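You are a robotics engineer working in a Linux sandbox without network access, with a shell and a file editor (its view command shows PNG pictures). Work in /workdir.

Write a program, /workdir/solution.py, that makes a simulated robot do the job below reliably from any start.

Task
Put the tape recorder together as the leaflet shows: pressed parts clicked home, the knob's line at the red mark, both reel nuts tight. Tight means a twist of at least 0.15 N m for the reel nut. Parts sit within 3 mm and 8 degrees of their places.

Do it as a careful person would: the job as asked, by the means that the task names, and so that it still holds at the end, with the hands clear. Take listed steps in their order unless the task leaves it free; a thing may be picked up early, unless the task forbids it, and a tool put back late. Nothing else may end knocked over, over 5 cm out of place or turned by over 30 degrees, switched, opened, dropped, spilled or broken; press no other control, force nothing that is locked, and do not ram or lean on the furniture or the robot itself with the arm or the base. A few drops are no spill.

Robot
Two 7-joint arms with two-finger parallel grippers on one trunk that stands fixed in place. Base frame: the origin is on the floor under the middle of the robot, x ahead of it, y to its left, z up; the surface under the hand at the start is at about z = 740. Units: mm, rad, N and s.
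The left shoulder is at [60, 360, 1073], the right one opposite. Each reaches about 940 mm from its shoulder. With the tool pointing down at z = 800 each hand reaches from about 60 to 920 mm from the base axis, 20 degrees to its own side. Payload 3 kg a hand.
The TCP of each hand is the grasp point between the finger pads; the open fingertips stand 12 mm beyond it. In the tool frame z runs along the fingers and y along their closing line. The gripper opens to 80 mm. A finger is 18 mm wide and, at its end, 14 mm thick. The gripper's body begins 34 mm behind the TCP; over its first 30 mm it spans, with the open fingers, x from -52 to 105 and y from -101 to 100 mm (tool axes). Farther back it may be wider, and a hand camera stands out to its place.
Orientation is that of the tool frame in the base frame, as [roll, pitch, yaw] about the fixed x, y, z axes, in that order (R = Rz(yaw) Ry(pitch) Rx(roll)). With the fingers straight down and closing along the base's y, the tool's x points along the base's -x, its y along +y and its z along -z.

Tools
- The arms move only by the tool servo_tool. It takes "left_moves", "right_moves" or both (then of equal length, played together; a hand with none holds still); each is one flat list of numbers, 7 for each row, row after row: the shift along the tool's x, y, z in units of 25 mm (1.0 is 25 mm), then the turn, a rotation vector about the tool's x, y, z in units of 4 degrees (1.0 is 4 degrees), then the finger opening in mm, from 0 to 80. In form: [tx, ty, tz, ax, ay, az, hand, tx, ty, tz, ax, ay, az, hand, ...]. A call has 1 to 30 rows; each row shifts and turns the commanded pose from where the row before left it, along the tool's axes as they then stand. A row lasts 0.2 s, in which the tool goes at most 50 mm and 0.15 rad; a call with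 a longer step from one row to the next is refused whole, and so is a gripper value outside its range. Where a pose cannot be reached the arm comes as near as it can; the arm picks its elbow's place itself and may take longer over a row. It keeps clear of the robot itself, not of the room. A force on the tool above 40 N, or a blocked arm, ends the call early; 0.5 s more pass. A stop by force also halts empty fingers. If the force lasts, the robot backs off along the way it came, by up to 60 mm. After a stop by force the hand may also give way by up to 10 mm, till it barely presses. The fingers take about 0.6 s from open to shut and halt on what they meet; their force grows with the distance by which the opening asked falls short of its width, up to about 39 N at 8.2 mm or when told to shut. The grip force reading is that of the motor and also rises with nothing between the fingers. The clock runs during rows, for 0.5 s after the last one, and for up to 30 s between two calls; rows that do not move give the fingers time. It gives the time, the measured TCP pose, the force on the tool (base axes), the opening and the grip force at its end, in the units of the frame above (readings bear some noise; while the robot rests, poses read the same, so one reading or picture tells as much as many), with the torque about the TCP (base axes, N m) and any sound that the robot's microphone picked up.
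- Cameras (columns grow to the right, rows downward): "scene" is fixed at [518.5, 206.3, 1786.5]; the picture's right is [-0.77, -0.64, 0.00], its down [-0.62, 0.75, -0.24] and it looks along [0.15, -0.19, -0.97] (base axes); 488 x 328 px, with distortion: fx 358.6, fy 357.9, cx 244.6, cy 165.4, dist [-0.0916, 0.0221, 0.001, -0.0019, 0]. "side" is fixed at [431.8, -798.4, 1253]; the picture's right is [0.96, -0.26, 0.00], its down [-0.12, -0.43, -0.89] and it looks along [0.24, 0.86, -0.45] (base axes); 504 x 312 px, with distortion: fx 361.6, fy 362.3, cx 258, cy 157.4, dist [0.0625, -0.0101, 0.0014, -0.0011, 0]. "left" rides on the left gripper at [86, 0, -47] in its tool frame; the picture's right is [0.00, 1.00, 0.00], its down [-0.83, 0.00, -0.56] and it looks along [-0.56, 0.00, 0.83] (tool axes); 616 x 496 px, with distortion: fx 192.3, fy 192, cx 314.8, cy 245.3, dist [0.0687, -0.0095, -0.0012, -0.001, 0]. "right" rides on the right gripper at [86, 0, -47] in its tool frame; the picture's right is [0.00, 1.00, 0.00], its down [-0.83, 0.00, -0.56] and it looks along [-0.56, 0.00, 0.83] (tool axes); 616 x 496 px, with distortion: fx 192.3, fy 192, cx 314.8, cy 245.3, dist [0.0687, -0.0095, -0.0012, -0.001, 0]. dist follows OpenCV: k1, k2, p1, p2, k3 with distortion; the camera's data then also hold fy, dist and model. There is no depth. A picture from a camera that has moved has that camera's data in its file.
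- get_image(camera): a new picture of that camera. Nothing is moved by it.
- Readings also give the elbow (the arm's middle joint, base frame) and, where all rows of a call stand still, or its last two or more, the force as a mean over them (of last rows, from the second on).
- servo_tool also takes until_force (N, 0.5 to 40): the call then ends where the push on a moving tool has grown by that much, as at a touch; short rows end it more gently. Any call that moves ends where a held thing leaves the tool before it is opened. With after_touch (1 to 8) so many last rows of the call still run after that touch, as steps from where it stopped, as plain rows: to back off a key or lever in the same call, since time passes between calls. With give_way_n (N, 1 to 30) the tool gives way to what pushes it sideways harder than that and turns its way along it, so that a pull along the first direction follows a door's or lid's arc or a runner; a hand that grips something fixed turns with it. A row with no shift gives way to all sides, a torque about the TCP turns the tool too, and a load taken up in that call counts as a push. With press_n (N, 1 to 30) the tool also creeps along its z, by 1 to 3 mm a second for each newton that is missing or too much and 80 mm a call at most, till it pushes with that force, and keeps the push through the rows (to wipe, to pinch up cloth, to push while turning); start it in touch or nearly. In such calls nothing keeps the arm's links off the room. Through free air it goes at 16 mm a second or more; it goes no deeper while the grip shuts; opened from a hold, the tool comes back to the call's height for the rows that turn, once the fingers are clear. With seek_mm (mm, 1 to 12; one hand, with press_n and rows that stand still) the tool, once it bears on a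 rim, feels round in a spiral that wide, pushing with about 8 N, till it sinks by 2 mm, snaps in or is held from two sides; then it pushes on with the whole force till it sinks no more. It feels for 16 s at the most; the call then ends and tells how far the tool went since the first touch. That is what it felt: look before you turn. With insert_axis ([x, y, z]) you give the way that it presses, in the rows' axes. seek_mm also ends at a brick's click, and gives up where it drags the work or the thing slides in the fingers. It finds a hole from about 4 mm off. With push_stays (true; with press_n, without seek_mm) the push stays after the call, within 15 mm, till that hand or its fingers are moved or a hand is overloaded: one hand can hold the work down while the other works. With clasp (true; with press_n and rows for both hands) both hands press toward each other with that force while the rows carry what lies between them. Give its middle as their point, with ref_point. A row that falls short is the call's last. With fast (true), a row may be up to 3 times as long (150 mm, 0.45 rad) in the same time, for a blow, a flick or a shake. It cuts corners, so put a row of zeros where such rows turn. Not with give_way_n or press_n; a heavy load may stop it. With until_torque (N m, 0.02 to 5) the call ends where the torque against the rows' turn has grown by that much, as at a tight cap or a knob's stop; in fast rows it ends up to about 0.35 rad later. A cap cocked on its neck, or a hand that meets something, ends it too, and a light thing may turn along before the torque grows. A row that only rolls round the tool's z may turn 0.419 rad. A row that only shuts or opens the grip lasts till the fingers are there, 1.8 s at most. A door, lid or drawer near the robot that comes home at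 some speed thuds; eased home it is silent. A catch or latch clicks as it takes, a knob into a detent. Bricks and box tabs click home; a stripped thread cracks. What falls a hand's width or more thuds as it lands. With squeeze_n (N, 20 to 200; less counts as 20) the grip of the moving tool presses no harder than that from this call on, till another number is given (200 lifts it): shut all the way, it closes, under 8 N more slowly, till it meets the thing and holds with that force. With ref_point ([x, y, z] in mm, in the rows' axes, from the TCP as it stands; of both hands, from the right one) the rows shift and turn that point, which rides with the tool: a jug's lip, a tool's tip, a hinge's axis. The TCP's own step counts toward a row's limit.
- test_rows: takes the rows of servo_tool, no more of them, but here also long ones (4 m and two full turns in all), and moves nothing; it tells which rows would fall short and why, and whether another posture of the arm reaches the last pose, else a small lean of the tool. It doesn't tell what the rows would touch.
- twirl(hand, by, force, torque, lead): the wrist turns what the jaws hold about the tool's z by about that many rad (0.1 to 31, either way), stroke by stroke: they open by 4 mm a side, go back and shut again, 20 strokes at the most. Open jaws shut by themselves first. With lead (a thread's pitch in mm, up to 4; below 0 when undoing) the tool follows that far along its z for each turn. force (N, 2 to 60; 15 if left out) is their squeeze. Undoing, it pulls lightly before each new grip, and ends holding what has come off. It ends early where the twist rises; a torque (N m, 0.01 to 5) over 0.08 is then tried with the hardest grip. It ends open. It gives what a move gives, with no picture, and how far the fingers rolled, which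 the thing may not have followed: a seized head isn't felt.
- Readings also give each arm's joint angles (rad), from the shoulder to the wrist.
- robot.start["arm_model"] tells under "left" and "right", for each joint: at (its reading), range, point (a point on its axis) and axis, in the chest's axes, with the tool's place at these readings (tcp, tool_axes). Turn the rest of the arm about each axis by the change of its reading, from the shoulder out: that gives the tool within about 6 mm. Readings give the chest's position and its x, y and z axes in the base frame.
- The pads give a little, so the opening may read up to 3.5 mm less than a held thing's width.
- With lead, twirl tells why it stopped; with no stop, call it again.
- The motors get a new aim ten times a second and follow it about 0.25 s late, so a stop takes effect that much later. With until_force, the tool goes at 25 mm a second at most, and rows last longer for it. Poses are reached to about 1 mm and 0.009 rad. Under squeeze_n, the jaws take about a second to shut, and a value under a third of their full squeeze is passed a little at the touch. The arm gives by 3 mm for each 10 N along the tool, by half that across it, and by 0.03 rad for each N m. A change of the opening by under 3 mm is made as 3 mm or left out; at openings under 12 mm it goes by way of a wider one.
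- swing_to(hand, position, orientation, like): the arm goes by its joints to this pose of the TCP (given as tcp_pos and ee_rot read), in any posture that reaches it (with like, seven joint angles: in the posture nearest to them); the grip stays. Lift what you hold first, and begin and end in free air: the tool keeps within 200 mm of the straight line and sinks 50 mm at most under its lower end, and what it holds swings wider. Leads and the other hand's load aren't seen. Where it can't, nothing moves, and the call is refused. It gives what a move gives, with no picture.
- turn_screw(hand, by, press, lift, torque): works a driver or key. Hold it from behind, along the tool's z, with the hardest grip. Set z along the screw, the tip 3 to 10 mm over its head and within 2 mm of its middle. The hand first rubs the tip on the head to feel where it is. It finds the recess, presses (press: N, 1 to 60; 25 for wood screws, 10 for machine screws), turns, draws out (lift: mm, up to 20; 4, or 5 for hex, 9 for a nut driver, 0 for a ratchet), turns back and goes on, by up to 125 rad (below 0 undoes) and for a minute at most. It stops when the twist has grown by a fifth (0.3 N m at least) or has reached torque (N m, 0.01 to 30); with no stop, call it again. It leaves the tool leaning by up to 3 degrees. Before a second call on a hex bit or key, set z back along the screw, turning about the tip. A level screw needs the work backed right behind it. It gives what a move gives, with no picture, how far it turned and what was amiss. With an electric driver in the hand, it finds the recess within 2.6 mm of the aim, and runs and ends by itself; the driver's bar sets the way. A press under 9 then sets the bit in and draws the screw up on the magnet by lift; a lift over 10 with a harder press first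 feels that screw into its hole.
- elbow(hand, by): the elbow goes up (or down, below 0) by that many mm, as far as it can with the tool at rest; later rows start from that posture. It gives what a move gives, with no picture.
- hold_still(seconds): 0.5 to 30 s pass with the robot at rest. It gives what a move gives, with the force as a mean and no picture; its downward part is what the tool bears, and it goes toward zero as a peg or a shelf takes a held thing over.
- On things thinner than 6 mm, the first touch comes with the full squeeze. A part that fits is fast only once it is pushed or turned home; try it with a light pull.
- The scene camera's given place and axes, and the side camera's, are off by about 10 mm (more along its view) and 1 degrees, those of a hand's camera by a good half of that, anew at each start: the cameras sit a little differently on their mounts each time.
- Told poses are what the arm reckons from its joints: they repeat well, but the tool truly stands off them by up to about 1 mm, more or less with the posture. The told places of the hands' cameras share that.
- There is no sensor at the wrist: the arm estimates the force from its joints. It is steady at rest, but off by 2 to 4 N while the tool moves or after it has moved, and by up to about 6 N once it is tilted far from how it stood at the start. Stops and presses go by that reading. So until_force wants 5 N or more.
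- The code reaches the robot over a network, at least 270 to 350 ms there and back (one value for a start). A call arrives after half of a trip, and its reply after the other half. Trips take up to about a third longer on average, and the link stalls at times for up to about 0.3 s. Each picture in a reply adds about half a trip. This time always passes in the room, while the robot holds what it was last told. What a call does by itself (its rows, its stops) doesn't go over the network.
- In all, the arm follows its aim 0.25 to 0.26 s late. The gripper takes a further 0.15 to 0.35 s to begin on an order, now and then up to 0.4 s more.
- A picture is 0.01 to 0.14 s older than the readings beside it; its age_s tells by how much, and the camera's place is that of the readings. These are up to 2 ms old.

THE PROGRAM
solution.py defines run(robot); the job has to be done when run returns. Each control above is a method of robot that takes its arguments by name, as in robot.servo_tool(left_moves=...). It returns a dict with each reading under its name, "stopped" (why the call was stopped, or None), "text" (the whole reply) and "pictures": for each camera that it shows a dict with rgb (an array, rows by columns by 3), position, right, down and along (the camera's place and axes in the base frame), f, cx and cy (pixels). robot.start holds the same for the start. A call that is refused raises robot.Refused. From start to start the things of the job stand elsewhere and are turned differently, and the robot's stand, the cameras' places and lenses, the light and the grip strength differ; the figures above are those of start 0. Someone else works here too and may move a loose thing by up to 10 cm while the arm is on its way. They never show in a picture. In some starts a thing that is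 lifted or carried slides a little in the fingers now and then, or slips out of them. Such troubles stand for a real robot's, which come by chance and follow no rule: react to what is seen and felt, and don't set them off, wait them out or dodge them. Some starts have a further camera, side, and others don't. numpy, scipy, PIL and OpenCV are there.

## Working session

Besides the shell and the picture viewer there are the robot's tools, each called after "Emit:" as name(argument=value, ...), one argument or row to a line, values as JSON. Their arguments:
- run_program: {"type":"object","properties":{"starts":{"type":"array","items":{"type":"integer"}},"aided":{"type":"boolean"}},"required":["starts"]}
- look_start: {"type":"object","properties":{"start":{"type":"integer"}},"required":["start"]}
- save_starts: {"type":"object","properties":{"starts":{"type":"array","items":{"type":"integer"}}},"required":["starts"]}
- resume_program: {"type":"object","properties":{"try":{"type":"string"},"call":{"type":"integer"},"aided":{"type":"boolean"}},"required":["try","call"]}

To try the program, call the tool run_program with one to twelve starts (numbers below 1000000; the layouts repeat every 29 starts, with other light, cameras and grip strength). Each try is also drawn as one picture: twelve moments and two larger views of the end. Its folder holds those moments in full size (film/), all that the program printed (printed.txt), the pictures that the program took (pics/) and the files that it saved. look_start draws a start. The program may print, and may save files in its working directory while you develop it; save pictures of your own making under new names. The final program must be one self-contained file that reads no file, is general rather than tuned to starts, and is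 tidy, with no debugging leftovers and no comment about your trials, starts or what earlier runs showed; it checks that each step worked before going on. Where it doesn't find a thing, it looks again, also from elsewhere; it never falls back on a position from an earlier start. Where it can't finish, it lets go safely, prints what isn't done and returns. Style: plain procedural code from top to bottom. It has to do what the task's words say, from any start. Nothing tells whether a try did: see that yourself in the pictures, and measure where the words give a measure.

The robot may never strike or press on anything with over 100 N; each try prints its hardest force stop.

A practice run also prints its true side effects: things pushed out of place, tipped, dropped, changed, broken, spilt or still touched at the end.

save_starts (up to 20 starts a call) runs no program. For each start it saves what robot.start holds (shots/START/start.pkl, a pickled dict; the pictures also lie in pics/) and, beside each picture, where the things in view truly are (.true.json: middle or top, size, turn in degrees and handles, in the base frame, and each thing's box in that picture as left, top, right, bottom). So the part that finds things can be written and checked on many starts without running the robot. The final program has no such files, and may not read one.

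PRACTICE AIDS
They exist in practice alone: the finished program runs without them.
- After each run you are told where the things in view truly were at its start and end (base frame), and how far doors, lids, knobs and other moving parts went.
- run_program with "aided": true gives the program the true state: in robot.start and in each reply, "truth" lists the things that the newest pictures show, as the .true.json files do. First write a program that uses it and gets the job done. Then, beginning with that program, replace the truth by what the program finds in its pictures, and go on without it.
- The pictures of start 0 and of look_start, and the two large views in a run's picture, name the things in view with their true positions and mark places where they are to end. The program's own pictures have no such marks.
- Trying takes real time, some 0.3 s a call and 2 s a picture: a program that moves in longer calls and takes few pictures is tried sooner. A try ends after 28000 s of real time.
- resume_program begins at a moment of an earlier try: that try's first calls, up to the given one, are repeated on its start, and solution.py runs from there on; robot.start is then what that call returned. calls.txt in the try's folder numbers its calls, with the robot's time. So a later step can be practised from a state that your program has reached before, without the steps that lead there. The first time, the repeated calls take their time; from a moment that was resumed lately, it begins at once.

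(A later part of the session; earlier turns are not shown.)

```bash
cd /workdir && cat src/a_head.py src/b_cam.py
```

```text
"""Assembles the tape recorder. Lengths are in mm and angles in degrees unless a name says otherwise."""
import cv2
import numpy as np
from scipy import ndimage
from scipy.optimize import least_squares
from scipy.spatial import cKDTree
from scipy.spatial.transform import Rotation

HANDS = ('left', 'right')
SIDE = {'left': 1, 'right': -1}
TABLE_Z = 740.0
DECK_Z = 812.0

# The deck's frame: u runs to the right as seen from its front, v to its back.
CASE = np.array([145.0, 110.0])
PLATE = np.array([140.0, 105.0])
SPINDLES = ((-72, 42), (72, 42))
GUIDE_POSTS = ((-118, -50), (118, -50))
PINCH_POST = (58, -74)
CAPSTAN = (58, -55)
BRASS_PINS = ((-28, -55), (4, -55))
BLOCK_SITE = (-12, -53.6)
COVER_SITE = (-12, -58.2)
KNOB_SHAFT = (-78, -84)
RED_MARK = (-78, -66.6)

S = {}  # everything the program knows: readings, aims, camera corrections, deck, parts


def wrap(angle, near=0.0, period=360.0):
    return near + (angle - near + period / 2) % period - period / 2


def heading(angle):
    return np.array([np.cos(np.radians(angle)), np.sin(np.radians(angle))])


def bearing(vector):
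    return np.degrees(np.arctan2(vector[1], vector[0]))


def turned(points, angle):
    c, s = heading(angle)
    return np.asarray(points, float) @ np.array([[c, s], [-s, c]])


def at_height(xy, z):
    xy = np.asarray(xy, float)
    return np.concatenate([xy, np.broadcast_to(z, xy.shape[:-1])[..., None]], -1)


def from_deck(deck, uv):
    return deck[:2] + turned(uv, deck[2])


def to_deck(deck, xy):
    return turned(np.asarray(xy, float) - deck[:2], -deck[2])


# ---------------------------------------------------------------- cameras

CAMERA_SEAT = np.array([86, 0, -47.3])


def make_view(camera, picture, readings):
    """A picture with its told pose and, for a hand's camera, the pose and opening of that hand."""
    view = dict(camera=camera, told=np.array(picture['position'], float), dist=np.array(picture['dist'], float),
                axes=np.array([picture['right'], picture['down'], picture['along']], float),
                K=np.array([[picture['f'], 0, picture['cx']], [0, picture['fy'], picture['cy']], [0, 0, 1]]),
                rgb=cv2.GaussianBlur(picture['rgb'].astype(np.float32), (0, 0), 0.7) + 6)
    if camera in HANDS:
        view['tcp'], view['tool'] = tool_pose(camera, readings)
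        view['opening'] = readings[camera + '_grip_width']
        view['told'] = view['tcp'] + view['tool'] @ CAMERA_SEAT
    return view


def tool_pose(hand, readings):
    return np.array(readings[hand + '_tcp_pos'], float), Rotation.from_euler('xyz', readings[hand + '_ee_rot']).as_matrix()


def camera_pose(view, mount=None):
    if view['camera'] not in HANDS:
        return view['told'], view['axes']
    mount = S['mount'][view['camera']] if mount is None else mount
    place = view['told'] + mount[:3] @ view['axes']
    return place, Rotation.from_rotvec(mount[3:] / 100).as_matrix().T @ view['axes']


def project(view, points):
    """Pixels of points; those far outside the field of view get a place off the picture."""
    place, axes = camera_pose(view)
    q = (np.asarray(points, float) - place) @ axes.T
    ahead = q[..., 2] > 0.4 * np.linalg.norm(q, axis=-1)
    x, y = (np.where(ahead, q[..., i] / np.maximum(q[..., 2], 1e-6), -2.4) for i in (0, 1))
    k1, k2, p1, p2, k3 = view['dist']
    r2 = x * x + y * y
    scale = np.where(ahead, 1 + r2 * (k1 + r2 * (k2 + r2 * k3)), 1)
    bent = np.stack([x * scale + 2 * p1 * x * y + p2 * (r2 + 2 * x * x), y * scale + p1 * (r2 + 2 * y * y) + 2 * p2 * x * y], -1)
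    return bent * np.diag(view['K'])[:2] + view['K'][:2, 2]


def sight_lines(view, pixels):
    flat = cv2.undistortPointsIter(np.asarray(pixels, float).reshape(-1, 1, 2), view['K'], view['dist'], None, None, (3, 40, 1e-8))
    return np.c_[flat.reshape(-1, 2), np.ones(len(flat))]


def in_sight(view, points):
    """Whether points lie in the picture and are not hidden by the hand's own fingers or body."""
    pixels = project(view, points)
    seen = ((pixels > 2) & (pixels < np.array(view['rgb'].shape[1::-1]) - 3)).all(-1)
    if view['camera'] in HANDS:
        eye, q = ((p - view['tcp']) @ view['tool'] for p in (camera_pose(view)[0], points))
        crossing = eye + (q - eye) * ((eye[0] - 11) / np.maximum(eye[0] - q[..., :1], 1e-6))
        aside, ahead = np.abs(crossing[..., 1]) - view['opening'] / 2, crossing[..., 2]
        hidden = (ahead < 16) & (aside > -1.5) & (aside < 20 + 1.3 * np.maximum(-3 - ahead, 0)) | (ahead < -25)
        seen &= ~((q[..., 0] < 11) & hidden)
    return seen


def sample(image, pixels):
    flat = pixels.reshape(-1, 2).astype(np.float32)
    flat = np.concatenate([flat, np.zeros((-len(flat) % 1000, 2), np.float32)]).reshape(-1, 1000, 2)
    values = cv2.remap(image, flat, None, cv2.INTER_LINEAR, borderMode=cv2.BORDER_REPLICATE)
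    return values.reshape(-1, *image.shape[2:])[:pixels[..., 0].size].reshape(pixels.shape[:-1] + image.shape[2:])


def grid(low, high, step):
    return np.stack(np.meshgrid(*(np.arange(a, b + step / 2, step) for a, b in zip(low, high)), indexing='ij'), -1)


# ---------------------------------------------------------------- the deck

def search_deck(views):
    """Rough pose (x, y, heading of u) of the grey plate anywhere in front of the robot, or None."""
    step = 5.0
    cells = grid((400, -600), (1200, 600), step)
    total, count = np.zeros(cells.shape[:2], np.float32), np.zeros(cells.shape[:2], np.float32)
    for view in views:
        log = np.log(sample(view['rgb'], project(view, at_height(cells, DECK_Z))))
        seen = in_sight(view, at_height(cells, DECK_Z))
        if not seen.any():
            continue
        warmth = log[..., 0] - log[..., 2]
        plate = (warmth < np.percentile(warmth[seen], 80) - 0.3) & (log[..., 2] > np.percentile(log[..., 2][seen], 98) - 0.5)
        total += seen * (2.0 * plate - 1)
        count += seen
    evidence = total / (count + 0.5)
    best = (0.35, None)
    for angle in np.arange(-180, 0, 3.0):
        out = np.max(np.abs(turned(grid((-210, -210), (210, 210), step), -angle)) - PLATE, axis=-1)
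        inside, border = out < -5, (out > 5) & (out < 30)
        score = cv2.filter2D(evidence, -1, (inside / inside.sum() - border / border.sum()).astype(np.float32) / 2)
        if score.max() > best[0]:
            best = (score.max(), np.r_[cells.reshape(-1, 2)[score.argmax()], angle])
    return best[1]


def plate_edges(view, deck, reach):
    """Points of the plate's edges within reach pixels of where they should be: sight line, axis, side, pixels per mm."""
    found = []
    for axis in (0, 1):
        for side in (-1, 1):
            uv = np.zeros((int(PLATE[1 - axis] / 2) - 2, 2))
            uv[:, 1 - axis] = np.linspace(6 - PLATE[1 - axis], PLATE[1 - axis] - 6, len(uv))
            uv[:, axis] = side * PLATE[axis]
            spots = [at_height(from_deck(deck, uv + d), DECK_Z) for d in (0, np.eye(2)[1 - axis], side * np.eye(2)[axis])]
            here, along, out = (project(view, p) for p in spots)
            seen = in_sight(view, spots[0]) & in_sight(view, spots[2])
            if not seen.any():
                continue
            here, along, out = here[seen], (along - here)[seen], (out - here)[seen]
            normal = along[:, ::-1] * [1, -1] / np.linalg.norm(along, axis=1)[:, None]
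            gain = (normal * out).sum(1)
            normal *= np.sign(gain)[:, None]
            steps = np.arange(-reach - 2, reach + 2.1, 0.25)
            profile = sample(view['rgb'], here[:, None] + steps[:, None] * normal[:, None]) @ [-0.5, 0, 1]
            fall = profile[:, :-8] - profile[:, 8:]
            peak = fall[:, 4:-4].argmax(1) + 4
            before, top, after = (fall[np.arange(len(peak)), peak + k] for k in (-3, 0, 3))
            good = (top > 10) & (top > before) & (top > after)
            if good.any():
                offset = steps[peak + 4] + 0.375 * (before - after) / np.minimum(before - 2 * top + after, -1e-6)
                lines = sight_lines(view, (here + offset[:, None] * normal)[good])
                found.append(np.c_[lines, np.tile([axis, side], (len(lines), 1)), np.abs(gain[good])])
    return np.concatenate(found) if found else np.zeros((0, 6))


def edge_errors(view, edges, deck, mount):
    place, axes = camera_pose(view, mount)
    rays = edges[:, :3] @ axes
    uv = to_deck(deck, place[:2] + rays[:, :2] * ((DECK_Z - place[2]) / rays[:, 2])[:, None])
    axis = edges[:, 3].astype(int)
    return (uv[np.arange(len(uv)), axis] * edges[:, 4] - PLATE[axis]) * edges[:, 5]


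def calibrate(hand, sets, reaches):
    """Fits the camera's true seat on the hand to sets of (views, deck pose); gives the deck poses and the median error."""
    x = np.concatenate([S['mount'][hand]] + [deck for _, deck in sets])
    for reach in reaches:
        edges = [(6 + 3 * i, view, plate_edges(view, x[6 + 3 * i:9 + 3 * i], reach))
                 for i, (views, _) in enumerate(sets) for view in views]

        def errors(x):
            return np.concatenate([edge_errors(view, e, x[i:i + 3], x[:6]) for i, view, e in edges] + [x[:6] / 30])

        fit = least_squares(errors, x, loss='cauchy', f_scale=max(0.4, reach / 8))
        x = fit.x
        S['mount'][hand] = x[:6]
    return x[6:].reshape(-1, 3), np.median(np.abs(fit.fun))


def fit_deck(views, deck, reaches):
    """Refines a deck pose; gives None unless edges of both directions bear it out."""
    for reach in reaches:
        edges = [(view, plate_edges(view, deck, reach)) for view in views]

        def errors(x, start=deck):
            return np.concatenate([edge_errors(view, e, x, None) for view, e in edges] + [(x - start) * [0.02, 0.02, 0.05]])

        fit = least_squares(errors, deck, loss='cauchy', f_scale=max(0.4, reach / 8))
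        deck = fit.x
    axis = np.concatenate([e[:, 3] for _, e in edges])[np.abs(fit.fun[:-3]) < 0.6]
    return deck if min((axis == 0).sum(), (axis == 1).sum()) >= 15 else None


def balance_white(hand, views, deck):
    """The grey plate gives the camera's colour cast and its level of brightness."""
    spots = at_height(from_deck(deck, grid(20 - PLATE, PLATE - 20, 10).reshape(-1, 2)), DECK_Z)
    rgb = np.concatenate([sample(v['rgb'], project(v, spots))[in_sight(v, spots)] for v in views])
    S['white'][hand] = (np.median(rgb / rgb[:, 1:2], 0) * np.percentile(rgb[:, 1], 75)).astype(np.float32)


def face_deck(views, deck):
    """The plate's outline fits both ways round; the red mark tells front from back."""
    def redness(pose):
        spots = at_height(from_deck(pose, RED_MARK + grid((-4, -4), (4, 4), 1).reshape(-1, 2)), DECK_Z)
        colours = [sample(v['rgb'], project(v, spots)) for v in views if in_sight(v, spots).all()]
        return max([np.ptp(np.log(c[:, 0] / c[:, 1])) for c in colours], default=0.15)

    return max((deck, deck + [0, 0, 180]), key=redness)
```

```bash
cd /workdir && cat src/c_parts.py
```

```text
# ---------------------------------------------------------------- the parts

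# Hues as (log red/green, log green/blue) under white light.
HUES = (('wood', 0.18, 0.30), ('plain', 0.04, 0.02), ('brass', 0.26, 0.85), ('orange', 0.60, 0.75), ('orange', 0.60, 0.40),
        ('red', 1.05, 0.08), ('red', 0.55, 0.02), ('green', -0.46, 0.33), ('blue', -0.50, -0.56),
        ('other', -0.8, -0.1), ('other', 0.4, -0.7), ('other', 0.2, 1.45))

# Mixes of red, green and blue that fall off at a part's outline and that shadows on the table hardly change.
CONTRAST = dict(green=(-1, 1.2, 0), orange=(1, -0.7, -0.7), black=(-0.6, -0.3, 0), brass=(0.3, 0.4, -1.2),
                plain=(-0.6, 0, 0.6), red=(0.85, -1, 0), blue=(-0.7, 0, 1))

KINDS = {  # number, hue, length, width, height
    'full reel': (1, 'red', 126, 126, 11.5),
    'empty reel': (1, 'blue', 126, 126, 11.5),
    'reel platter': (2, 'black', 54, 54, 10),
    'head cover': (1, 'orange', 55, 29, 24),
    'head block': (1, 'green', 47, 12, 19),  # its top; the heads stand out 10 mm in front of that
    'pinch roller': (1, 'black', 28, 28, 14),
    'speed knob': (1, 'black', 22, 22, 16),
    'reel nut': (2, 'plain', 26, 26, 16),
    'guide roller': (2, 'brass', 18, 18, 14),
    'roller cap': (3, 'plain', 14, 14, 11.5),
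}
GLOSSY = ('head block', 'reel nut')  # their sides mirror the table, so only the top is looked for
NUT_FACE = 22.4
BLOCK_BASE = 21
HOLLOW = ('head block', 'head cover', 'speed knob', 'reel nut', 'roller cap')  # the others are alike above and below
BOXES = ('head block', 'head cover')
REELS = ('full reel', 'empty reel')
PERIOD = {'head block': 360, 'speed knob': 360, 'head cover': 180, 'full reel': 120, 'empty reel': 120}  # the others look alike all round


def hue_mask(view, hue):
    if 'hues' not in view:
        log = np.log(cv2.GaussianBlur(view['rgb'], (0, 0), 0.6) / S['white'][view['camera']])
        a, b = log[..., 0] - log[..., 1], log[..., 1] - log[..., 2]
        view['hues'] = np.argmin([(a - ha) ** 2 + (b - hb) ** 2 for _, ha, hb in HUES], 0).astype(np.uint8)
        view['dark'] = -log[..., 1]
    return view['dark'] if hue == 'dark' else np.float32([name == hue for name, _, _ in HUES])[view['hues']]


def behind_deck(view, points):
    place = camera_pose(view)[0]
    hidden = np.zeros(points.shape[:-1], bool)
    for z in (DECK_Z - 40, DECK_Z - 20, DECK_Z - 1):
        share = (z - points[..., 2:]) / (place[2] - points[..., 2:])
        through = points[..., :2] + share * (place[:2] - points[..., :2])
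        hidden |= (share[..., 0] > 0) & (np.abs(to_deck(S['deck'], through)) < CASE).all(-1)
    return hidden


def survey_maps(views, cells, heights, hues):
    """Per cell and hue, how surely an upright piece of that hue spans the given heights there; nearer views count more."""
    maps = {name: np.zeros(cells.shape[:-1], np.float32) for name in (*hues, 'weight')}
    for view in views:
        points = [at_height(cells, z) for z in heights]
        pixels = [project(view, p) for p in points]
        weight = in_sight(view, points[0]) * in_sight(view, points[-1]) * ~behind_deck(view, points[0])
        weight = weight * (250 / np.linalg.norm(points[0] - view['told'], axis=-1)) ** 4
        for hue in hues:
            maps[hue] += weight * np.min([sample(hue_mask(view, hue), p) for p in pixels], 0)
        maps['weight'] += weight
    return {name: m if name == 'weight' else m / (maps['weight'] + 1e-6) for name, m in maps.items()}


def mean_over(image, mask):
    return cv2.filter2D(image, -1, (mask / mask.sum()).astype(np.float32))


def match_kind(kind, views, cells, floor):
    """Score (0 to 1) and heading of an upright part of this kind at each cell."""
    _, hue, length, width, height = KINDS[kind]
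    step = cells[1, 0, 0] - cells[0, 0, 0]
    length = NUT_FACE if kind == 'reel nut' else length
    heights = [floor + height] if kind in ('roller cap', *GLOSSY, *REELS) else [floor + 1, floor + height]
    maps = survey_maps(views, cells, heights, {hue, 'dark', 'wood', 'plain', 'brass'})
    span = step * np.ceil((length * 0.6 + 10) / step)
    local = grid((-span, -span), (span, span), step)
    radius, sector = np.linalg.norm(local, axis=-1), bearing(local.T).T // 45 % 8
    best, headings = np.zeros(cells.shape[:2], np.float32), np.zeros(cells.shape[:2])
    for angle in np.arange(0, 180, 7.5) if kind in BOXES else [0]:
        out = np.max(np.abs(turned(local, -angle)) - [length / 2, width / 2], -1) if kind in BOXES else radius - length / 2
        inside, border = out < -1.5, (out > 1.5) & (out < 7)
        if kind in REELS:
            inside &= (radius > 55) | (radius < 20)
        if kind == 'pinch roller':
            inside &= radius > 7.5
        darker = mean_over(maps['dark'], inside) - np.sort([mean_over(maps['dark'], border & (sector == k)) for k in range(8)], 0)[5]
        if hue == 'black':
            hub = np.minimum(3 * mean_over(maps['brass'], radius < 6.5), 1)
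            score = np.clip(darker / 0.7, 0, 1) * np.minimum(0.3 + 2 * mean_over(maps['plain'], inside), 1)
            score *= 0.4 + 0.6 * (hub if kind == 'pinch roller' else 1 - hub)
        elif hue == 'plain' and floor > TABLE_Z:  # on the grey plate only the round edge shows
            edges = [mean_over(maps['dark'], (sector == k) & (out < -0.5) & (out > -4))
                     - mean_over(maps['dark'], (sector == k) & (out > 0.5) & (out < 4)) for k in range(8)]
            score = 0.75 * np.tanh(np.sort(np.abs(edges), 0)[1] / 0.1) * mean_over(maps[hue], inside)
            score *= deck_gap(S['deck'], cells) < -length / 2 - 8
        else:
            score = mean_over(maps[hue], inside) * (1 - mean_over(maps[hue], border)) ** 2
            score *= darker < 0.3 if hue == 'plain' else 1.2 if kind in BOXES else 1
        if kind == 'head block':
            score *= np.minimum(0.4 + 4 * mean_over(maps['plain'], border & (np.abs(turned(local, -angle)[..., 0]) < 20)), 1)
        score *= (0.5 + 0.5 * mean_over(maps['wood'], border)) * (maps['weight'] > 0.01)
        headings[score > best] = angle
        best = np.maximum(best, score)
    return best, headings


def leaned(points, kind, lean):
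    """Points of an upright part after it has tipped about its own x axis; at +90 its top points to -y."""
    _, _, _, width, height = KINDS[kind]
    width = BLOCK_BASE if kind == 'head block' else width
    turn = Rotation.from_euler('x', lean, degrees=True)
    return turn.apply(points - np.array([0, 0, height / 2])) + [0, 0, (width if lean % 180 else height) / 2]


def hull_points(kind, lean):
    """Corner points of a part that stands at the origin; an upright block's heads are on its -y side."""
    _, _, length, width, height = KINDS[kind]
    if kind in BOXES:
        rim = grid((-1, -1), (1, 1), 2).reshape(-1, 2) * [length / 2, (BLOCK_BASE if kind == 'head block' and lean else width) / 2]
    else:
        rim = heading(np.arange(0, 360, 10)).T * length / 2
    if kind == 'reel nut' and not lean:
        return np.concatenate([at_height(rim * NUT_FACE / length, height), at_height(rim * 0.95, height - 3.4)])
    points = leaned(np.concatenate([at_height(rim, z) for z in (0, height)]), kind, lean)
    return points[points[:, 2] > 10] if kind in GLOSSY and (kind in BOXES or lean == 180) else points


def placed(points, pose, floor):
    return at_height(pose[:2] + turned(points[:, :2], pose[2]), floor + points[:, 2])


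def pixels_per_mm(view, point):
    place, axes = camera_pose(view)
    return view['K'][0, 0] / max((point - place) @ axes[2], 50)


def outline_edges(view, points, pose, floor, hue, reach):
    """Along a part's outline in a view: its own points, the nearest edges' pixels, their normals per mm and their strengths."""
    pixels = project(view, placed(points, pose, floor))
    if in_sight(view, placed(points, pose, floor)).mean() < 0.3 or pixels.min() < -200:
        return None
    corners = cv2.convexHull(pixels.astype(np.float32), returnPoints=False)[:, 0]
    corners = np.r_[corners, corners[0]]
    run = np.r_[0, np.cumsum(np.linalg.norm(np.diff(pixels[corners], axis=0), axis=1))]
    along = np.linspace(0, run[-1], 72, endpoint=False)
    own = np.stack([np.interp(along, run, points[corners, i]) for i in range(3)], 1)
    world = placed(own, pose, floor)
    here = project(view, world)
    normal = (np.roll(here, -1, 0) - np.roll(here, 1, 0))[:, ::-1] * [1, -1]
    normal /= np.linalg.norm(normal, axis=1)[:, None] * np.sign(((here - here.mean(0)) * normal).sum())
    zoom = np.clip(0.8 * pixels_per_mm(view, world.mean(0)), 1, 2)
    steps = np.arange(-reach - 2, reach + 2.1, 0.25)
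    rgb = sample(view['rgb'], here[:, None] + zoom * steps[:, None] * normal[:, None]) / S['white'][view['camera']]
    if hue is None:
        change = np.log(rgb[:, :-8] / rgb[:, 8:])
        fall = 0.6 * np.hypot(change[..., 1], 2 * (change[..., 2] - change[..., 0]))
    else:
        profile = rgb @ CONTRAST[hue] / (rgb[..., 1] if hue == 'plain' else np.percentile(rgb[:, -1, 1], 70))
        fall = profile[:, :-8] - profile[:, 8:]
    peak = (fall * np.exp(-(steps[4:-4] / (1.5 * reach)) ** 2))[:, 4:-4].argmax(1) + 4
    before, top, after = (fall[np.arange(len(peak)), peak + k] for k in (-3, 0, 3))
    offset = steps[peak + 4] + np.clip(0.375 * (before - after) / np.minimum(before - 2 * top + after, -1e-6), -1, 1)
    strength = np.clip(top / 0.06 - 0.3, 0, 1) * (top > before) * (top > after)
    seen = in_sight(view, world) & ~behind_deck(view, world + [0, 0, 2])
    edges = own, here + zoom * offset[:, None] * normal, normal / zoom, strength
    return [e[seen] for e in edges] if seen.sum() > 20 else None


def fit_outline(kind, views, pose, floor, reaches=(5, 3, 2), lean=0, face=None):
    """Moves a pose till the part's outline lies on the edges in the views; also gives the share of the outline that does."""
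    points, hue = (hull_points(kind, lean), KINDS[kind][1]) if face is None else (face, None)
    views = sorted(views, key=lambda v: np.linalg.norm(v['told'] - [*pose[:2], floor]))
    for reach in reaches:
        edges = [(v, *e) for v in views if (e := outline_edges(v, points, pose, floor, hue, reach))][:4]
        if not edges:
            return pose.copy(), 0.0
        views, strength = [e[0] for e in edges], np.concatenate([e[4] for e in edges])

        def misses(x):
            # x[3] is the width by which blur seems to swell or shrink the outline
            return np.concatenate([((project(v, placed(own, x, floor)) - at) * normal).sum(1) + x[3] for v, own, at, normal, _ in edges])

        start = np.r_[pose, 0]
        stiffness = [0.05, 0.05, 0.02 if kind in BOXES or lean % 180 else 10, 1.5]
        x = least_squares(lambda x: np.r_[misses(x) * strength, (x - start) * stiffness], start, loss='cauchy', f_scale=reach / 4).x
        pose = x[:3]
    return pose, float(np.mean(strength * (np.abs(misses(x * [1, 1, 1, 0.5])) < 1.2)))


def spoke_heading(kind, views, centre, floor):
    cells = centre + np.arange(40, 50)[:, None, None] * heading(np.arange(360)).T
    maps = survey_maps(views, cells, [floor + 1, floor + KINDS[kind][4]], {KINDS[kind][1]})
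    values, seen = maps[KINDS[kind][1]].mean(0), (maps['weight'] > 0.01).all(0)
    folded = (values * seen).reshape(3, 120).sum(0) / np.maximum(seen.reshape(3, 120).sum(0), 1)
    return np.degrees(np.angle(folded @ np.exp(3j * np.radians(np.arange(120))))) / 3


def line_heading(views, centre, floor):
    """The heading of the pale line on the knob's top: the bar that matches it best, wherever it may start."""
    z = floor + KINDS['speed knob'][4]
    views = [v for v in views if in_sight(v, at_height(centre, z))]
    view = min(views, key=lambda v: np.linalg.norm(v['told'] - at_height(centre, z)))

    def contrast(angles, shifts):
        bar = grid((2, -2.2), (8.5, 2.2), 0.55)[:, [0, 4, 8]]
        spots = np.array([[centre + turned(bar + [0, shift], angle) for shift in shifts] for angle in angles])
        shade = sample(hue_mask(view, 'dark'), project(view, at_height(spots, z)))
        return (np.exp(-shade) @ [-0.5, 1, -0.5]).mean(-1)

    rough = np.arange(0, 360, 5)[contrast(np.arange(0, 360, 5), [0]).argmax()]
    angles, shifts = rough + np.arange(-20, 20.1, 0.5), np.arange(-1.5, 1.6, 0.1)
    scores = contrast(angles, shifts)
    return angles[(scores / scores.max() - (shifts / 10) ** 2).max(1).argmax()]


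def read_heading(kind, views, pose, floor):
    """The heading of a reel's spoke, of the knob's line, or of the block's length with its heads on the right."""
    if kind in REELS:
        return spoke_heading(kind, views, pose[:2], floor)
    if kind == 'speed knob':
        return line_heading(views, pose[:2], floor)
    if kind == 'head block':
        spots = pose[:2] + turned(grid((-20, -10), (20, 10), 2)[:, [0, -1]], pose[2])
        maps = survey_maps(views, spots, [floor + KINDS[kind][4] - 3], {'plain', 'dark'})
        chrome = maps['plain'].mean(0) + 3 * maps['dark'].std(0)
        return pose[2] + (180 if chrome[1] > chrome[0] else 0)
    return pose[2]


def likely_places(kind, views, low, high, others, floor, number):
    """Where a part of this kind shows best within a rectangle and clear of the others, as (score, rough pose)."""
    _, _, length, width, _ = KINDS[kind]
    cells = grid(np.asarray(low) - length / 2 - 8, np.asarray(high) + length / 2 + 8, 2.0)
    score, headings = match_kind(kind, views, cells, floor)
    score *= ((cells >= low) & (cells <= high)).all(-1) & ((deck_gap(S['deck'], cells) < 0) == (floor > TABLE_Z))
    for other in others:
        if other['floor'] + KINDS[other['kind']][4] > floor + 1:
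            score[np.linalg.norm(cells - other['pose'][:2], axis=-1) < (width + KINDS[other['kind']][3]) / 2 - 4] = 0
    places = []
    while len(places) < number and score.max() > 0.1:
        at = np.unravel_index(score.argmax(), score.shape)
        places.append((float(score[at]), np.r_[cells[at], headings[at]]))
        score[np.linalg.norm(cells - cells[at], axis=-1) < max(width, 0.6 * length) * 0.9] = 0
    return places


def fit_upright(kind, views, pose, floor):
    pose, support = fit_outline(kind, views, np.r_[pose[:2], read_heading(kind, views, pose, floor)], floor)
    return np.r_[pose[:2], read_heading(kind, views, pose, floor)], support


def find_kind(kind, views, low, high, others, number=1):
    """The likeliest upright parts of a kind on the table, best first, as (score, pose)."""
    found = []
    for score, rough in likely_places(kind, views, low, high, others, TABLE_Z, number + 2):
        pose, support = fit_upright(kind, views, rough, TABLE_Z)
        found.append((np.sqrt(score * support), pose))
    return sorted(found, key=lambda f: -f[0])[:number]


def underside_shows(kind, views, pose, floor, lean):
    """Whether the views show the dark hollow or holes of a part's underside where this stance would have them."""
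    ring = heading(np.arange(0, 360, 20)).T
    if kind == 'head cover':
        rim = grid((-20, -13.5), (20, 13.5), 4.5)[:, [0, -1]].reshape(-1, 2)
        hole = rim * 0.7
    elif kind == 'head block':
        hole, rim = (np.concatenate([r * ring + [x, 0] for x in (-16, 16)]) for r in (1.2, 5))
    else:
        hole, rim = (share * KINDS[kind][2] * ring for share in (0.11, 0.36))
    shades = [[sample(hue_mask(view, 'dark'), project(view, placed(leaned(at_height(xy, 0), kind, lean), pose, floor)))
               for xy in (hole, rim)] for view in views]
    depths = [np.percentile(inner - outer, 70) for inner, outer in shades]
    note('underside', kind, lean, np.round(depths, 2))
    return np.mean(depths) > 0.17


def read_ribs(views, centre, floor):
    """How clearly (0 to 1) the views show the ribs of a nut that lies on its side, and the heading across them."""
    cells, moment = at_height(grid(centre - 4, centre + 4, 0.5), floor + 24.5), 0
    for view in views:
        along_x, along_y = np.gradient(sample(hue_mask(view, 'dark'), project(view, cells)), 0.5)
        moment += np.mean((along_x + 1j * along_y) ** 2) / len(views)
    return min(np.sqrt(abs(moment)) / 0.15, 1), np.degrees(np.angle(moment)) / 2


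def patch_pose(hue, views, near, floor):
    """The middle and the heading of the largest patch of a hue round a place, or that place if there is none."""
    cells = grid(near[:2] - 60, near[:2] + 60, 1.5)
    patch = ndimage.binary_closing(survey_maps(views, cells, [floor + 19], {hue})[hue] > 0.7, iterations=3)
    labels = ndimage.label(ndimage.binary_opening(patch, iterations=2))[0]
    if not labels.any():
        return near
    middle, size, angle = cv2.minAreaRect(cells[labels == np.bincount(labels[labels > 0]).argmax()].astype(np.float32))
    return np.r_[middle, angle + (90 if size[1] > size[0] else 0)]


def read_stances(kind, views, rough, floor):
    """The ways in which a part that may have fallen could stand, as (support, pose, lean); 90 stands for either side."""
    _, hue, length, _, height = KINDS[kind]
    score, rough = (likely_places(kind, views, rough[:2] - 12, rough[:2] + 12, [], floor, 1) + [(0, rough)])[0]
    if kind in BOXES:
        rough = patch_pose(hue, views, rough, floor)
    if hue == 'plain':
        faces = [at_height(heading(np.arange(0, 360, 10)).T * width / 2, height) for width in (min(NUT_FACE, length), length)]
        upright, inverted = (fit_outline(kind, views, rough, floor, (6, 4, 2), face=face) for face in faces)
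    else:
        upright, inverted = fit_upright(kind, views, rough, floor), fit_outline(kind, views, rough, floor, lean=180)
    stances = [(upright[1], upright[0], 0)]
    if kind in HOLLOW:
        stances.append((inverted[1] + (0.2 if underside_shows(kind, views, inverted[0], floor, 180) else -0.2), inverted[0], 180))
    if kind == 'reel nut':
        ribs, angle = read_ribs(views, rough[:2], floor)
        stances.append((ribs * score, np.r_[fit_outline(kind, views, np.r_[rough[:2], angle], floor, lean=90)[0][:2], angle], 90))
    elif length < 3 * height:
        fits = [fit_outline(kind, views, np.r_[rough[:2], angle], floor, (7, 4, 2), 90)
                for angle in ([rough[2]] if kind in BOXES else range(0, 180, 30))]
        stances += [(support, pose, 90) for pose, support in fits]
    note('stances', kind, [(round(s, 2), l) for s, _, l in stances])
    return stances
```

```bash
cd /workdir && cat src/d_move.py src/e_plan.py
```

```text
# ---------------------------------------------------------------- the arms
# A hand's attitude is a yaw (0: camera towards the robot) and a pitch about the closing line (above 0: camera lower).

SHOULDER = {hand: np.array([60.0, 360.0 * SIDE[hand], 1073.0]) for hand in HANDS}
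TRAVEL_Z = 885.0
INNER_REACH = 485.0  # nearer to the shoulder the upper arm stands upright, and the arm may pass into its mirrored posture


def tool_axes(yaw, pitch):
    return Rotation.from_euler('ZY', [yaw, -pitch], degrees=True).as_matrix() * [-1, 1, -1]


def middle_yaw(hand, xy):
    """The yaw at which the wrist is in the middle of its range."""
    return bearing(np.asarray(xy)[:2] - SHOULDER[hand][:2]) - 45 * SIDE[hand]


def spare_reach(hand, place, axes):
    along = axes[:, 2]
    wrist = place - 207 * along - SHOULDER[hand]
    return 712 - np.hypot(np.linalg.norm(np.cross(wrist, along)) - 88, wrist @ along)


def tcp(hand):
    return tool_pose(hand, S['now'])[0]


def grip_width(hand):
    return S['now'][hand + '_grip_width']


def correct_aim(hand, share):
    """Rows add to the commanded pose, which can't be read: the pose reckoned for it is drawn towards the measured one."""
    aim, (place, axes) = S['aim'][hand], tool_pose(hand, S['now'])
    turn = Rotation.from_matrix(aim['axes'].T @ axes).as_rotvec()
    if np.linalg.norm(place - aim['place']) > 1.5 or np.linalg.norm(turn) > 0.015:
        share = 1.0
    aim['place'] = aim['place'] + share * (place - aim['place'])
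    aim['axes'] = aim['axes'] @ Rotation.from_rotvec(share * turn).as_matrix()
    if share == 1:
        aim['yaw'] = wrap(bearing(axes[:, 1]) - 90, middle_yaw(hand, place))
        aim['pitch'] = np.degrees(np.arcsin(-axes[2, 0]))


def begin(robot):
    S.update(robot=robot, now=robot.start, aim={}, mount={}, white={}, decks={}, parts=[], held=None)
    for hand in HANDS:
        place, axes = tool_pose(hand, robot.start)
        S['aim'][hand] = dict(place=place, axes=axes, grip=80.0)
        S['mount'][hand] = np.zeros(6)
        correct_aim(hand, 1)


def rows_to(hand, place, yaw=None, pitch=None, grip=None, step=45.0, count=1):
    """Rows from the hand's aim to a new one."""
    old = S['aim'][hand]
    new = dict(place=np.array(place, float), yaw=old['yaw'] if yaw is None else yaw,
               pitch=old['pitch'] if pitch is None else pitch, grip=old['grip'] if grip is None else float(grip))
    turn = np.hypot(new['yaw'] - old['yaw'], new['pitch'] - old['pitch'])
    turn += np.degrees(Rotation.from_matrix(old['axes'].T @ tool_axes(old['yaw'], old['pitch'])).magnitude())
    count = max(count, int(np.ceil(max(np.linalg.norm(new['place'] - old['place']) / step, turn / 7.5))))
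    slant = Rotation.from_matrix(tool_axes(old['yaw'], old['pitch']).T @ old['axes']).as_rotvec()
    rows, last, last_axes = [], old['place'], old['axes']
    for share in np.arange(1, count + 1) / count:
        place, yaw, pitch = (old[key] + share * (new[key] - old[key]) for key in ('place', 'yaw', 'pitch'))
        axes = tool_axes(yaw, pitch) @ Rotation.from_rotvec((1 - share) * slant).as_matrix()
        rows.append([*((place - last) @ last_axes / 25), *(Rotation.from_matrix(last_axes.T @ axes).as_rotvec(degrees=True) / 4), new['grip']])
        last, last_axes = place, axes
    S['aim'][hand] = dict(new, axes=last_axes)
    return rows


def still_rows(hand, count=1):
    return [[0] * 6 + [S['aim'][hand]['grip']]] * count


def play(rows, **options):
    """Plays each hand's rows; tells whether all of them were gone through."""
    count = max(len(r) for r in rows.values())
    rows = {hand: r + still_rows(hand, count - len(r)) for hand, r in rows.items()}
    for first in range(0, count, 30):
        moves = {hand + '_moves': [float(v) for row in r[first:first + 30] for v in row] for hand, r in rows.items()}
        S['now'] = S['robot'].servo_tool(**moves, **options)
        trace(rows, options)
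        if S['now']['stopped'] or 'out of reach' in S['now']['text']:
            if 'left the tool' in S['now']['text']:  # the fingers get time to shut, so that their opening shows it
                S['now'] = S['robot'].servo_tool(**{hand + '_moves': still_rows(hand)[0] * 4 for hand in rows})
            for hand in rows if 'until_force' in options else HANDS:
                correct_aim(hand, 1)
            return False
    return True


def go(hand, place, yaw=None, pitch=None, grip=None, step=45.0, **options):
    return play({hand: rows_to(hand, place, yaw, pitch, grip, step)}, **options)


def within_reach(hand, place, yaw, pitch, spare):
    place = np.array(place, float)
    while np.linalg.norm(place[:2] - SHOULDER[hand][:2]) < INNER_REACH + 0.6 * max(place[2] - TRAVEL_Z, 0):
        place[:2] -= 0.005 * (SHOULDER[hand][:2] - place[:2])
    while spare_reach(hand, place, tool_axes(yaw, pitch)) < spare:
        place[:2] += 0.005 * (SHOULDER[hand][:2] - place[:2])
    return place


def way_across(hand, place, yaw, pitch, height):
    """The poses from the hand's aim to a new one at some height: straight on, or bent where the arm's reach demands it."""
    aim = S['aim'][hand]
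    ends = np.array([[*aim['place'][:2], max(aim['place'][2], height), aim['yaw'], aim['pitch']], [*place[:2], max(place[2], height), yaw, pitch]])
    line = [(pose[:3], *pose[3:]) for pose in np.linspace(*ends, 17)[1:]]
    bent = [(within_reach(hand, *pose, 2), *pose[1:]) for pose in line[:-1]]
    return line[-1:] if all(np.array_equal(a[0], b[0]) for a, b in zip(line, bent)) else bent + line[-1:]


def travel_rows(hand, place, yaw, pitch, grip=None, height=TRAVEL_Z, step=45.0):
    """Up to the given height, across, and down to the place."""
    start, rows = S['aim'][hand]['place'], []
    if start[2] < height - 1:
        rows += rows_to(hand, at_height(start[:2], height), step=step * 0.6) + still_rows(hand)
    for pose in way_across(hand, place, yaw, pitch, height):
        rows += rows_to(hand, *pose, grip, step)
    if place[2] < height - 1:
        rows += still_rows(hand) + rows_to(hand, place, step=step * 0.5)
    return rows + still_rows(hand)


def travel(hand, place, yaw, pitch=0, grip=None, height=TRAVEL_Z, step=45.0):
    """Moves one hand through free air, after the other one has made room; tells whether it arrived."""
    other = HANDS[hand == 'left']
    if np.linalg.norm(S['aim'][other]['place'] - rest_place(other)) > 30:
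        rest(other)
    if is_mirrored(hand) and not S['held']:
        rest(hand)
    arrived = play({hand: travel_rows(hand, place, yaw, pitch, grip, height, step)})
    correct_aim(hand, 0.3)
    return arrived


def travel_both(goals, grip=None):
    """Moves both hands at once, after one that reaches over to the other's side has come back."""
    middle = np.mean([goal[0][1] for goal in goals.values()])
    for hand in HANDS:
        if SIDE[hand] * (S['aim'][hand]['place'][1] - middle) < 50 or is_mirrored(hand):
            rest(hand)
    arrived = play({hand: travel_rows(hand, *goal, grip) for hand, goal in goals.items()})
    for hand in HANDS:
        correct_aim(hand, 0.3)
    return arrived


def rest_place(hand):
    return np.array([610.0, 520.0 * SIDE[hand], 950.0])


def is_mirrored(hand):
    """In its mirrored posture an arm reckons its place differently, and its elbow gets in the other one's way."""
    return abs(S['now'][hand + '_joint angles'][2]) > 1.8


def unmirror(hand):
    joints = S['now'][hand + '_joint angles']
    try:
        S['now'] = S['robot'].swing_to(hand=hand, position=S['now'][hand + '_tcp_pos'], orientation=S['now'][hand + '_ee_rot'],
                                       like=[wrap(joints[0] + joints[2], 0, 2 * np.pi), 0.25, 0, joints[3], 0, 0.8, joints[6]])
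    except S['robot'].Refused as trouble:
        print(f'The {hand} arm keeps its posture:', trouble)
    correct_aim(hand, 1)
    note('unmirror', hand, joints, S['now'][hand + '_joint angles'], S['now']['text'][-200:])


def rest(hand):
    for height in (TRAVEL_Z + 15, TRAVEL_Z + 70):
        if play({hand: travel_rows(hand, rest_place(hand), 0, 0, height=height)}):
            correct_aim(hand, 0.3)
            if is_mirrored(hand):
                unmirror(hand)
            return
    raise RuntimeError(f'the {hand} arm could not be drawn back')


def settle(hand, xy):
    """Takes out most of what friction in the joints leaves between the tool and its place."""
    for _ in range(2):
        miss = xy - tcp(hand)[:2]
        if np.linalg.norm(miss) > 0.4:
            go(hand, S['aim'][hand]['place'] + at_height(0.8 * miss, 0))


def set_grip(hand, opening):
    S['aim'][hand]['grip'] = float(opening)
    play({hand: still_rows(hand)})
    return grip_width(hand)


def lower(hand, z, force=8, step=4.0):
    """Goes straight down; tells whether it got there without a touch."""
    xy = S['aim'][hand]['place'][:2]
    free = go(hand, at_height(xy, z), step=step, until_force=force)
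    S['aim'][hand]['place'][:2] = xy
    return free


def press(hand, force, **options):
    """Pushes straight down with this force till the hand sinks no further; tells whether something clicked."""
    for _ in range(4):
        aside = np.array(S['now'][hand + '_force'][:2])  # the arm strains sideways under a push, which would jam the part
        relief = rows_to(hand, S['aim'][hand]['place'] + at_height(0.15 * aside * (np.linalg.norm(aside) > 5 and not options), 0))
        play({hand: relief + still_rows(hand, 4)}, press_n=force, **options)
        correct_aim(hand, 1)
        if options or 'snap' in S['now']['text'] or S['now'][hand + '_force'][2] > force - 2.5:
            break
    return 'snap' in S['now']['text']


def ease_off(hand):
    """Takes back the push that the arm's give keeps up after pressing."""
    for _ in range(4):
        push = S['now'][hand + '_force'][2]
        if push < 3.5:
            break
        go(hand, S['aim'][hand]['place'] + [0, 0, 0.45 * push], step=5)
    correct_aim(hand, 1)


def look(hand):
    return make_view(hand, S['robot'].get_image(camera=hand)['pictures'][hand], S['now'])


# ---------------------------------------------------------------- room for the hand

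GRIP_RISE = 13.7  # the TCP's height over the surface that a part is taken from
REEL_GRIP = 59.0  # the radius at which a reel is taken by its rim


def map_room(views):
    """Finds the bare table, its front edge, and points of everything on it that is neither the deck nor a part."""
    step = 5.0
    cells = grid((420, S['deck'][1] - 560), (1060, S['deck'][1] + 560), step)
    levels = TABLE_Z + np.array([0, 10, 25, 40, 55, 70, 85])
    open_air = np.zeros((len(levels), *cells.shape[:2]))
    for view in views:
        ground = (hue_mask(view, 'wood') + hue_mask(view, 'plain')) * (hue_mask(view, 'dark') < 0.8)
        for level, z in enumerate(levels):
            points = at_height(cells, z)
            open_air[level] += in_sight(view, points) * (sample(ground, project(view, points)) > 0.9)
    known = deck_gap(S['deck'], cells) < 25
    for part in S['parts']:
        known |= np.linalg.norm(cells - part['pose'][:2], axis=-1) < KINDS[part['kind']][2] / 2 + 14
    maps = survey_maps(views, cells, [TABLE_Z], {'wood', 'dark'})
    darkness = np.median(maps['dark'][:, np.abs(cells[0, :, 1] - S['deck'][1]) < 330], 1)
    S['edge'] = cells[np.argmax((darkness[:-2] - darkness[2:])[:60]) + 1, 0, 0]
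    on_table = cells[..., 0] > S['edge']
    bare = (maps['wood'] > 0.6) & (maps['dark'] < 1.0) & (open_air[0] >= 2) & ndimage.binary_opening(maps['weight'] > 0.02, iterations=3)
    solid = np.cumprod(open_air == 0, 0).astype(bool) & ~known & on_table
    solid &= ndimage.uniform_filter(solid[0].astype(float), 5) > 0.13
    skin = solid & ~ndimage.binary_erosion(solid)
    S['room'] = np.concatenate([at_height(cells[mask], z + 10) for mask, z in zip(skin, levels)])
    S['spots'] = at_height(cells, ndimage.distance_transform_edt((bare | known) & on_table) * step).reshape(-1, 3)


def deck_gap(deck, xy):
    return np.max(np.abs(to_deck(deck, xy)) - CASE, -1)


def deck_points(deck):
    uv = grid(-CASE, CASE, 5).reshape(-1, 2)
    wall = uv[np.max(np.abs(uv) - CASE, 1) > -1]
    points = [at_height(uv, DECK_Z)] + [at_height(wall, z) for z in np.arange(TABLE_Z + 12, DECK_Z, 15)]
    for places, height in ((SPINDLES, 32), (GUIDE_POSTS + (PINCH_POST,), 22), ((CAPSTAN,), 15), ((KNOB_SHAFT,), 12), (BRASS_PINS, 9)):
        points += [at_height(np.add(place, 3.5 * heading(np.arange(0, 360, 60)).T), DECK_Z + height) for place in places]
    points = np.concatenate(points)
    return at_height(from_deck(deck, points[:, :2]), points[:, 2])


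def part_points(part):
    _, _, length, width, height = KINDS[part['kind']]
    front = 10 if part['kind'] == 'head block' else 0
    if part['lean'] % 180:
        top, height = grid((-length / 2, -height / 2), (length / 2, height / 2), height / 4).reshape(-1, 2), width + front
    elif part['kind'] in BOXES:
        top = grid((-length / 2, -width / 2 - front), (length / 2, width / 2), width / 6).reshape(-1, 2) * [1, heading(part['lean'])[0]]
    else:
        top = np.concatenate([r * heading(np.arange(0, 360, 230 / r)).T for r in np.arange(length / 2, 1, -6)])
    return placed(at_height(top, height), part['pose'], part['floor'])


def obstacles(near, skip=(), decks=None):
    """Points of all that stands within the hand's span of a place."""
    points = [S['room']] + [deck_points(deck) for deck in decks or [S['deck']]]
    points = np.concatenate(points + [part_points(p) for p in S['parts'] if not any(p is s for s in skip)])
    return points[np.linalg.norm(points[:, :2] - near[:2], axis=1) < 190]


def clearance(points, place, axes, opening):
    """The least distance from points to the fingers, the gripper's body, its motor and its camera."""
    x, y, z = ((points - place) @ axes).T
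    y, gap = np.abs(y), opening / 2
    boxes = ((-9, 9, gap, gap + 14, 12), (-10, 10, gap, gap + 36, -13), (-21, 21, -1, 101, -34), (-52, 0, -20, 20, -42), (0, 112, -28, 28, -41))
    return min(np.max([x0 - x, x - x1, y0 - y, y - y1, z - z1], 0).min(initial=50) for x0, x1, y0, y1, z1 in boxes)


def grip_rise(pitch):
    return GRIP_RISE + 12 * (np.cos(np.radians(pitch)) - 1) + 9 * np.sin(np.radians(abs(pitch)))


def rate_pose(hand, points, place, yaw, pitch, opening):
    """The yaw within the wrist's range, the clearance and the merit of a hand pose; None if the arm can't take it."""
    twist = wrap(yaw - middle_yaw(hand, place))
    axes = tool_axes(yaw, pitch)
    reach = spare_reach(hand, place, axes)
    if abs(twist) > 148 or reach < 0 or np.linalg.norm(place[:2] - SHOULDER[hand][:2]) < INNER_REACH:
        return None
    room = clearance(points, place, axes, opening)
    merit = min(room, 10) + 0.1 * min(room, 30) + 0.1 * min(reach, 25) - abs(twist) / 100 - abs(pitch) / 8
    merit -= max(-40 - SIDE[hand] * place[1], 0) / 40
    return middle_yaw(hand, place) + twist, room, merit


def holds(part, purpose):
    """Ways to hold a part to 'mount', 'tip' or 'move' it: the hand's yaw less the part's heading, the TCP in the part's frame,
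    the width, the opening, and the angle by which the fingers will turn the part as they shut."""
    kind, lean, middle = part['kind'], part['lean'], np.zeros(2)
    _, _, length, width, height = KINDS[kind]
    if kind in REELS:
        return [(window + flip, REEL_GRIP * heading(window), 8.5, 15, 0) for centre in (60, 180, 300)
                for window in (centre - 20, centre, centre + 20) for flip in (-90, 90)]
    if kind not in BOXES and lean % 180 == 0:
        return [(turn, middle, length - 1, length + 11, 0) for turn in range(0, 360, 10)]
    skews = (0, -15, 15, -30, 30) if purpose == 'move' else (0,)
    ways = [(turn, middle, length, length + 12 + 0.2 * abs(skew), skew) for turn in (-90, 90) for skew in ((0,) if kind in BOXES else skews)]
    if purpose == 'move' or purpose == 'mount' and kind == 'head cover':
        if lean % 180:
            width = height
        elif kind == 'head block':
            width, middle = BLOCK_BASE, np.array([0, 0 if lean else -4.5])
        ways += [(turn, middle, width, width + 12 + 0.01 * length * abs(skew), skew) for turn in (0, 180) for skew in skews]
    return ways


def rate_holds(hand, part, pose, floor, points, purpose, pitch=0):
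    """Each way to hold a part with this pose, as a hand pose with its rating, or None."""
    rated = []
    for turn, offset, width, opening, skew in holds(part, purpose):
        place = at_height(pose[:2] + turned(offset, pose[2]), floor + grip_rise(pitch))
        rating = rate_pose(hand, points, place, pose[2] + turn + skew, pitch, opening)
        failures = sum(h == hand and abs(wrap(yaw - pose[2] - turn)) < 35 for h, yaw in part.get('failed', ()))
        rated.append(rating and dict(hand=hand, place=place, yaw=rating[0], pitch=pitch, room=rating[1], turn=turn, offset=offset,
                                     merit=rating[2] - abs(skew) / 4 - 4 * failures, width=width, opening=opening, skew=skew))
    return rated


def site_headings(part, site):
    """The headings that a part may end with at its site."""
    return S['deck'][2] + site['turn'] + np.arange(0, 360, PERIOD.get(part['kind'], 30))


def plan_mount(part, site, hands=HANDS, decks=None):
    """The best upright hold with which one hand can take a part and put it on its site, or None."""
    deck = decks[-1] if decks else S['deck']
    xy = from_deck(deck, site['uv'])
    here, there = obstacles(part['pose'], [part], decks), obstacles(xy, [part] + site.get('over', []), [deck])
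    there = there[np.linalg.norm(there[:, :2] - xy, axis=1) > KINDS[part['kind']][3] / 2]
    best = None
    for hand in hands:
        takes = rate_holds(hand, part, part['pose'], part['floor'], here, 'mount')
        if not any(take and take['room'] > 1.5 for take in takes):
            continue
        for angle in site_headings(part, site) + deck[2] - S['deck'][2]:
            for take, put in zip(takes, rate_holds(hand, part, np.r_[xy, angle], site['seat'], there, 'mount')):
                if take and put and min(take['room'], put['room']) > 1.5:
                    merit = take['merit'] + put['merit'] - abs(take['yaw'] - put['yaw']) / 100
                    if best is None or merit > best['merit']:
                        best = dict(take, merit=merit, end=xy, end_yaw=put['yaw'], end_pitch=0, end_heading=angle)
    return best


def best_take(part, hands=HANDS, decks=None):
    points = obstacles(part['pose'], [part], decks)
    takes = [t for hand in hands for t in rate_holds(hand, part, part['pose'], part['floor'], points, 'move') if t]
    return max(takes, key=lambda t: t['merit'], default=None)


def free_spots(part, decks, radius):
    """Places on the table with this much room all round, the nearest first."""
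    others = [p for p in S['parts'] if p is not part and p['floor'] == TABLE_Z]
    spots = S['spots'][S['spots'][:, 2] > radius + 9]
    gap = np.min([deck_gap(deck, spots[:, :2]) - max(radius + 12, 56) for deck in decks], 0)
    for other in others:
        gap = np.minimum(gap, np.linalg.norm(spots[:, :2] - other['pose'][:2], axis=1) - radius - KINDS[other['kind']][2] / 2 - 8)
    spots = spots[(gap > 0) & (spots[:, 0] > S['edge'] + radius + 12), :2]
    spots = spots[np.argsort(np.linalg.norm(spots - part['pose'][:2], axis=1) + 4 * np.maximum(S['edge'] + 55 - spots[:, 0], 0))]
    return spots[np.sort(np.unique(spots // 10, axis=0, return_index=True)[1])]


def plan_righting(part, decks):
    """A hold for a fallen part, and a spot where the hand sets it down pitched so far over that it tips a quarter turn on."""
    here, either_way = obstacles(part['pose'], [part]), part['lean'] == 180 or part['kind'] not in HOLLOW
    for pitch, end_pitch in ((18, -45), (-45, 18), (-30, 18), (0, -45), (0, 18)):
        takes = [t for hand in HANDS for t in rate_holds(hand, part, part['pose'], part['floor'], here, 'tip', pitch)
                 if t and t['room'] > 1.5 and (either_way or t['turn'] * part['lean'] * (pitch - end_pitch) > 0)]
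        if not takes:
            continue
        take = max(takes, key=lambda t: t['merit'])
        for margin in (14, 4):
            for xy in free_spots(part, decks, KINDS[part['kind']][2] / 2 + margin):
                points, place = obstacles(xy, [part]), at_height(xy, TABLE_Z + grip_rise(end_pitch))
                puts = [r for yaw in range(0, 360, 20) if (r := rate_pose(take['hand'], points, place, yaw, end_pitch, take['opening']))]
                puts = [put for put in puts if put[1] > margin]
                if puts and xy[0] > S['edge'] + 45:
                    return dict(take, end=xy, end_yaw=max(puts, key=lambda put: put[2])[0], end_pitch=end_pitch)
    return None


def plan_shift(part, site, decks):
    """A hold and a free spot on the table from which the part can be mounted or righted without barring the way to another one."""
    here, spots = obstacles(part['pose'], [part]), free_spots(part, decks, KINDS[part['kind']][2] / 2)
    for pitch in (0, 15, -30, 24, -45):
        takes = [[t for t in rate_holds(hand, part, part['pose'], part['floor'], here, 'move', pitch) if t and t['room'] > 1.5] for hand in HANDS]
        takes = sorted([max(ts, key=lambda t: t['merit']) for ts in takes if ts], key=lambda t: -t['merit'])
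        for margin in (7, 4.5, 2.5):
            for xy in spots:
                if plan := plan_spot(part, site, xy, [t for t in takes if t['room'] > min(margin, takes[0]['room'] - 1)], decks, margin):
                    return plan
    return None


def plan_spot(part, site, xy, takes, decks, margin):
    points = None
    for take in takes:
        hand, pitch, options = take['hand'], take['pitch'], []
        if np.linalg.norm(xy - SHOULDER[hand][:2]) > 850:
            continue
        points = obstacles(xy, [part], decks) if points is None else points
        for angle in np.arange(0, 360, 10) - take['turn']:
            place = at_height(xy + turned(take['offset'], angle), TABLE_Z + grip_rise(pitch))
            rating = rate_pose(hand, points, place, angle + take['turn'], pitch, take['opening'])
            if rating and rating[1] > margin:
                options.append((rating[2] - abs(rating[0] - take['yaw']) / 100, angle, rating[0]))
        for _, angle, yaw in sorted(options, reverse=True)[:3 if part['kind'] in BOXES + REELS or part['lean'] else 1]:
            before = dict(part)
            near = [p for p in S['parts'] if p is not part and p['floor'] == TABLE_Z and np.linalg.norm(p['pose'][:2] - xy) < 110]
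            rooms = [(best_take(p, decks=decks) or {}).get('room', -99) for p in near]
            part.update(pose=np.r_[xy, angle], floor=TABLE_Z)
            later = plan_righting(part, decks) if part['lean'] else plan_mount(part, site, decks=decks)
            fine = later and later['room'] > margin and all(
                (best_take(p, decks=decks) or {}).get('room', -99) >= min(margin, room - 0.5) for p, room in zip(near, rooms))
            part.update(before)
            if fine:
                return dict(take, end=xy, end_yaw=yaw, end_pitch=pitch)
    return None


def carry_height(part, hold, place, yaw, pitch):
    """The height at which the hand and the part it holds pass over all that stands along the way to a place."""
    corners = [tcp(hold['hand'])] + [pose[0] for pose in way_across(hold['hand'], place, yaw, pitch, TABLE_Z + 40)]
    way = np.concatenate([np.linspace(a, b, 2 + int(np.linalg.norm(b - a) / 10)) for a, b in zip(corners, corners[1:])])
    points = np.concatenate([obstacles(spot, [part]) for spot in [*way[::12], place]])
    aside = cKDTree(way[:, :2]).query(points[:, :2])[0]
    span = np.linalg.norm(hold['offset']) + max(KINDS[part['kind']][2] / 2, hold['width'] / 2 + 36) + 10
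    tilted = hold['pitch'] or pitch
    return max(points[aside < span, 2].max(initial=TABLE_Z + 10) + (34 if tilted else 28),
               points[aside < 130, 2].max(initial=TABLE_Z) + (25 if tilted else -20))
```

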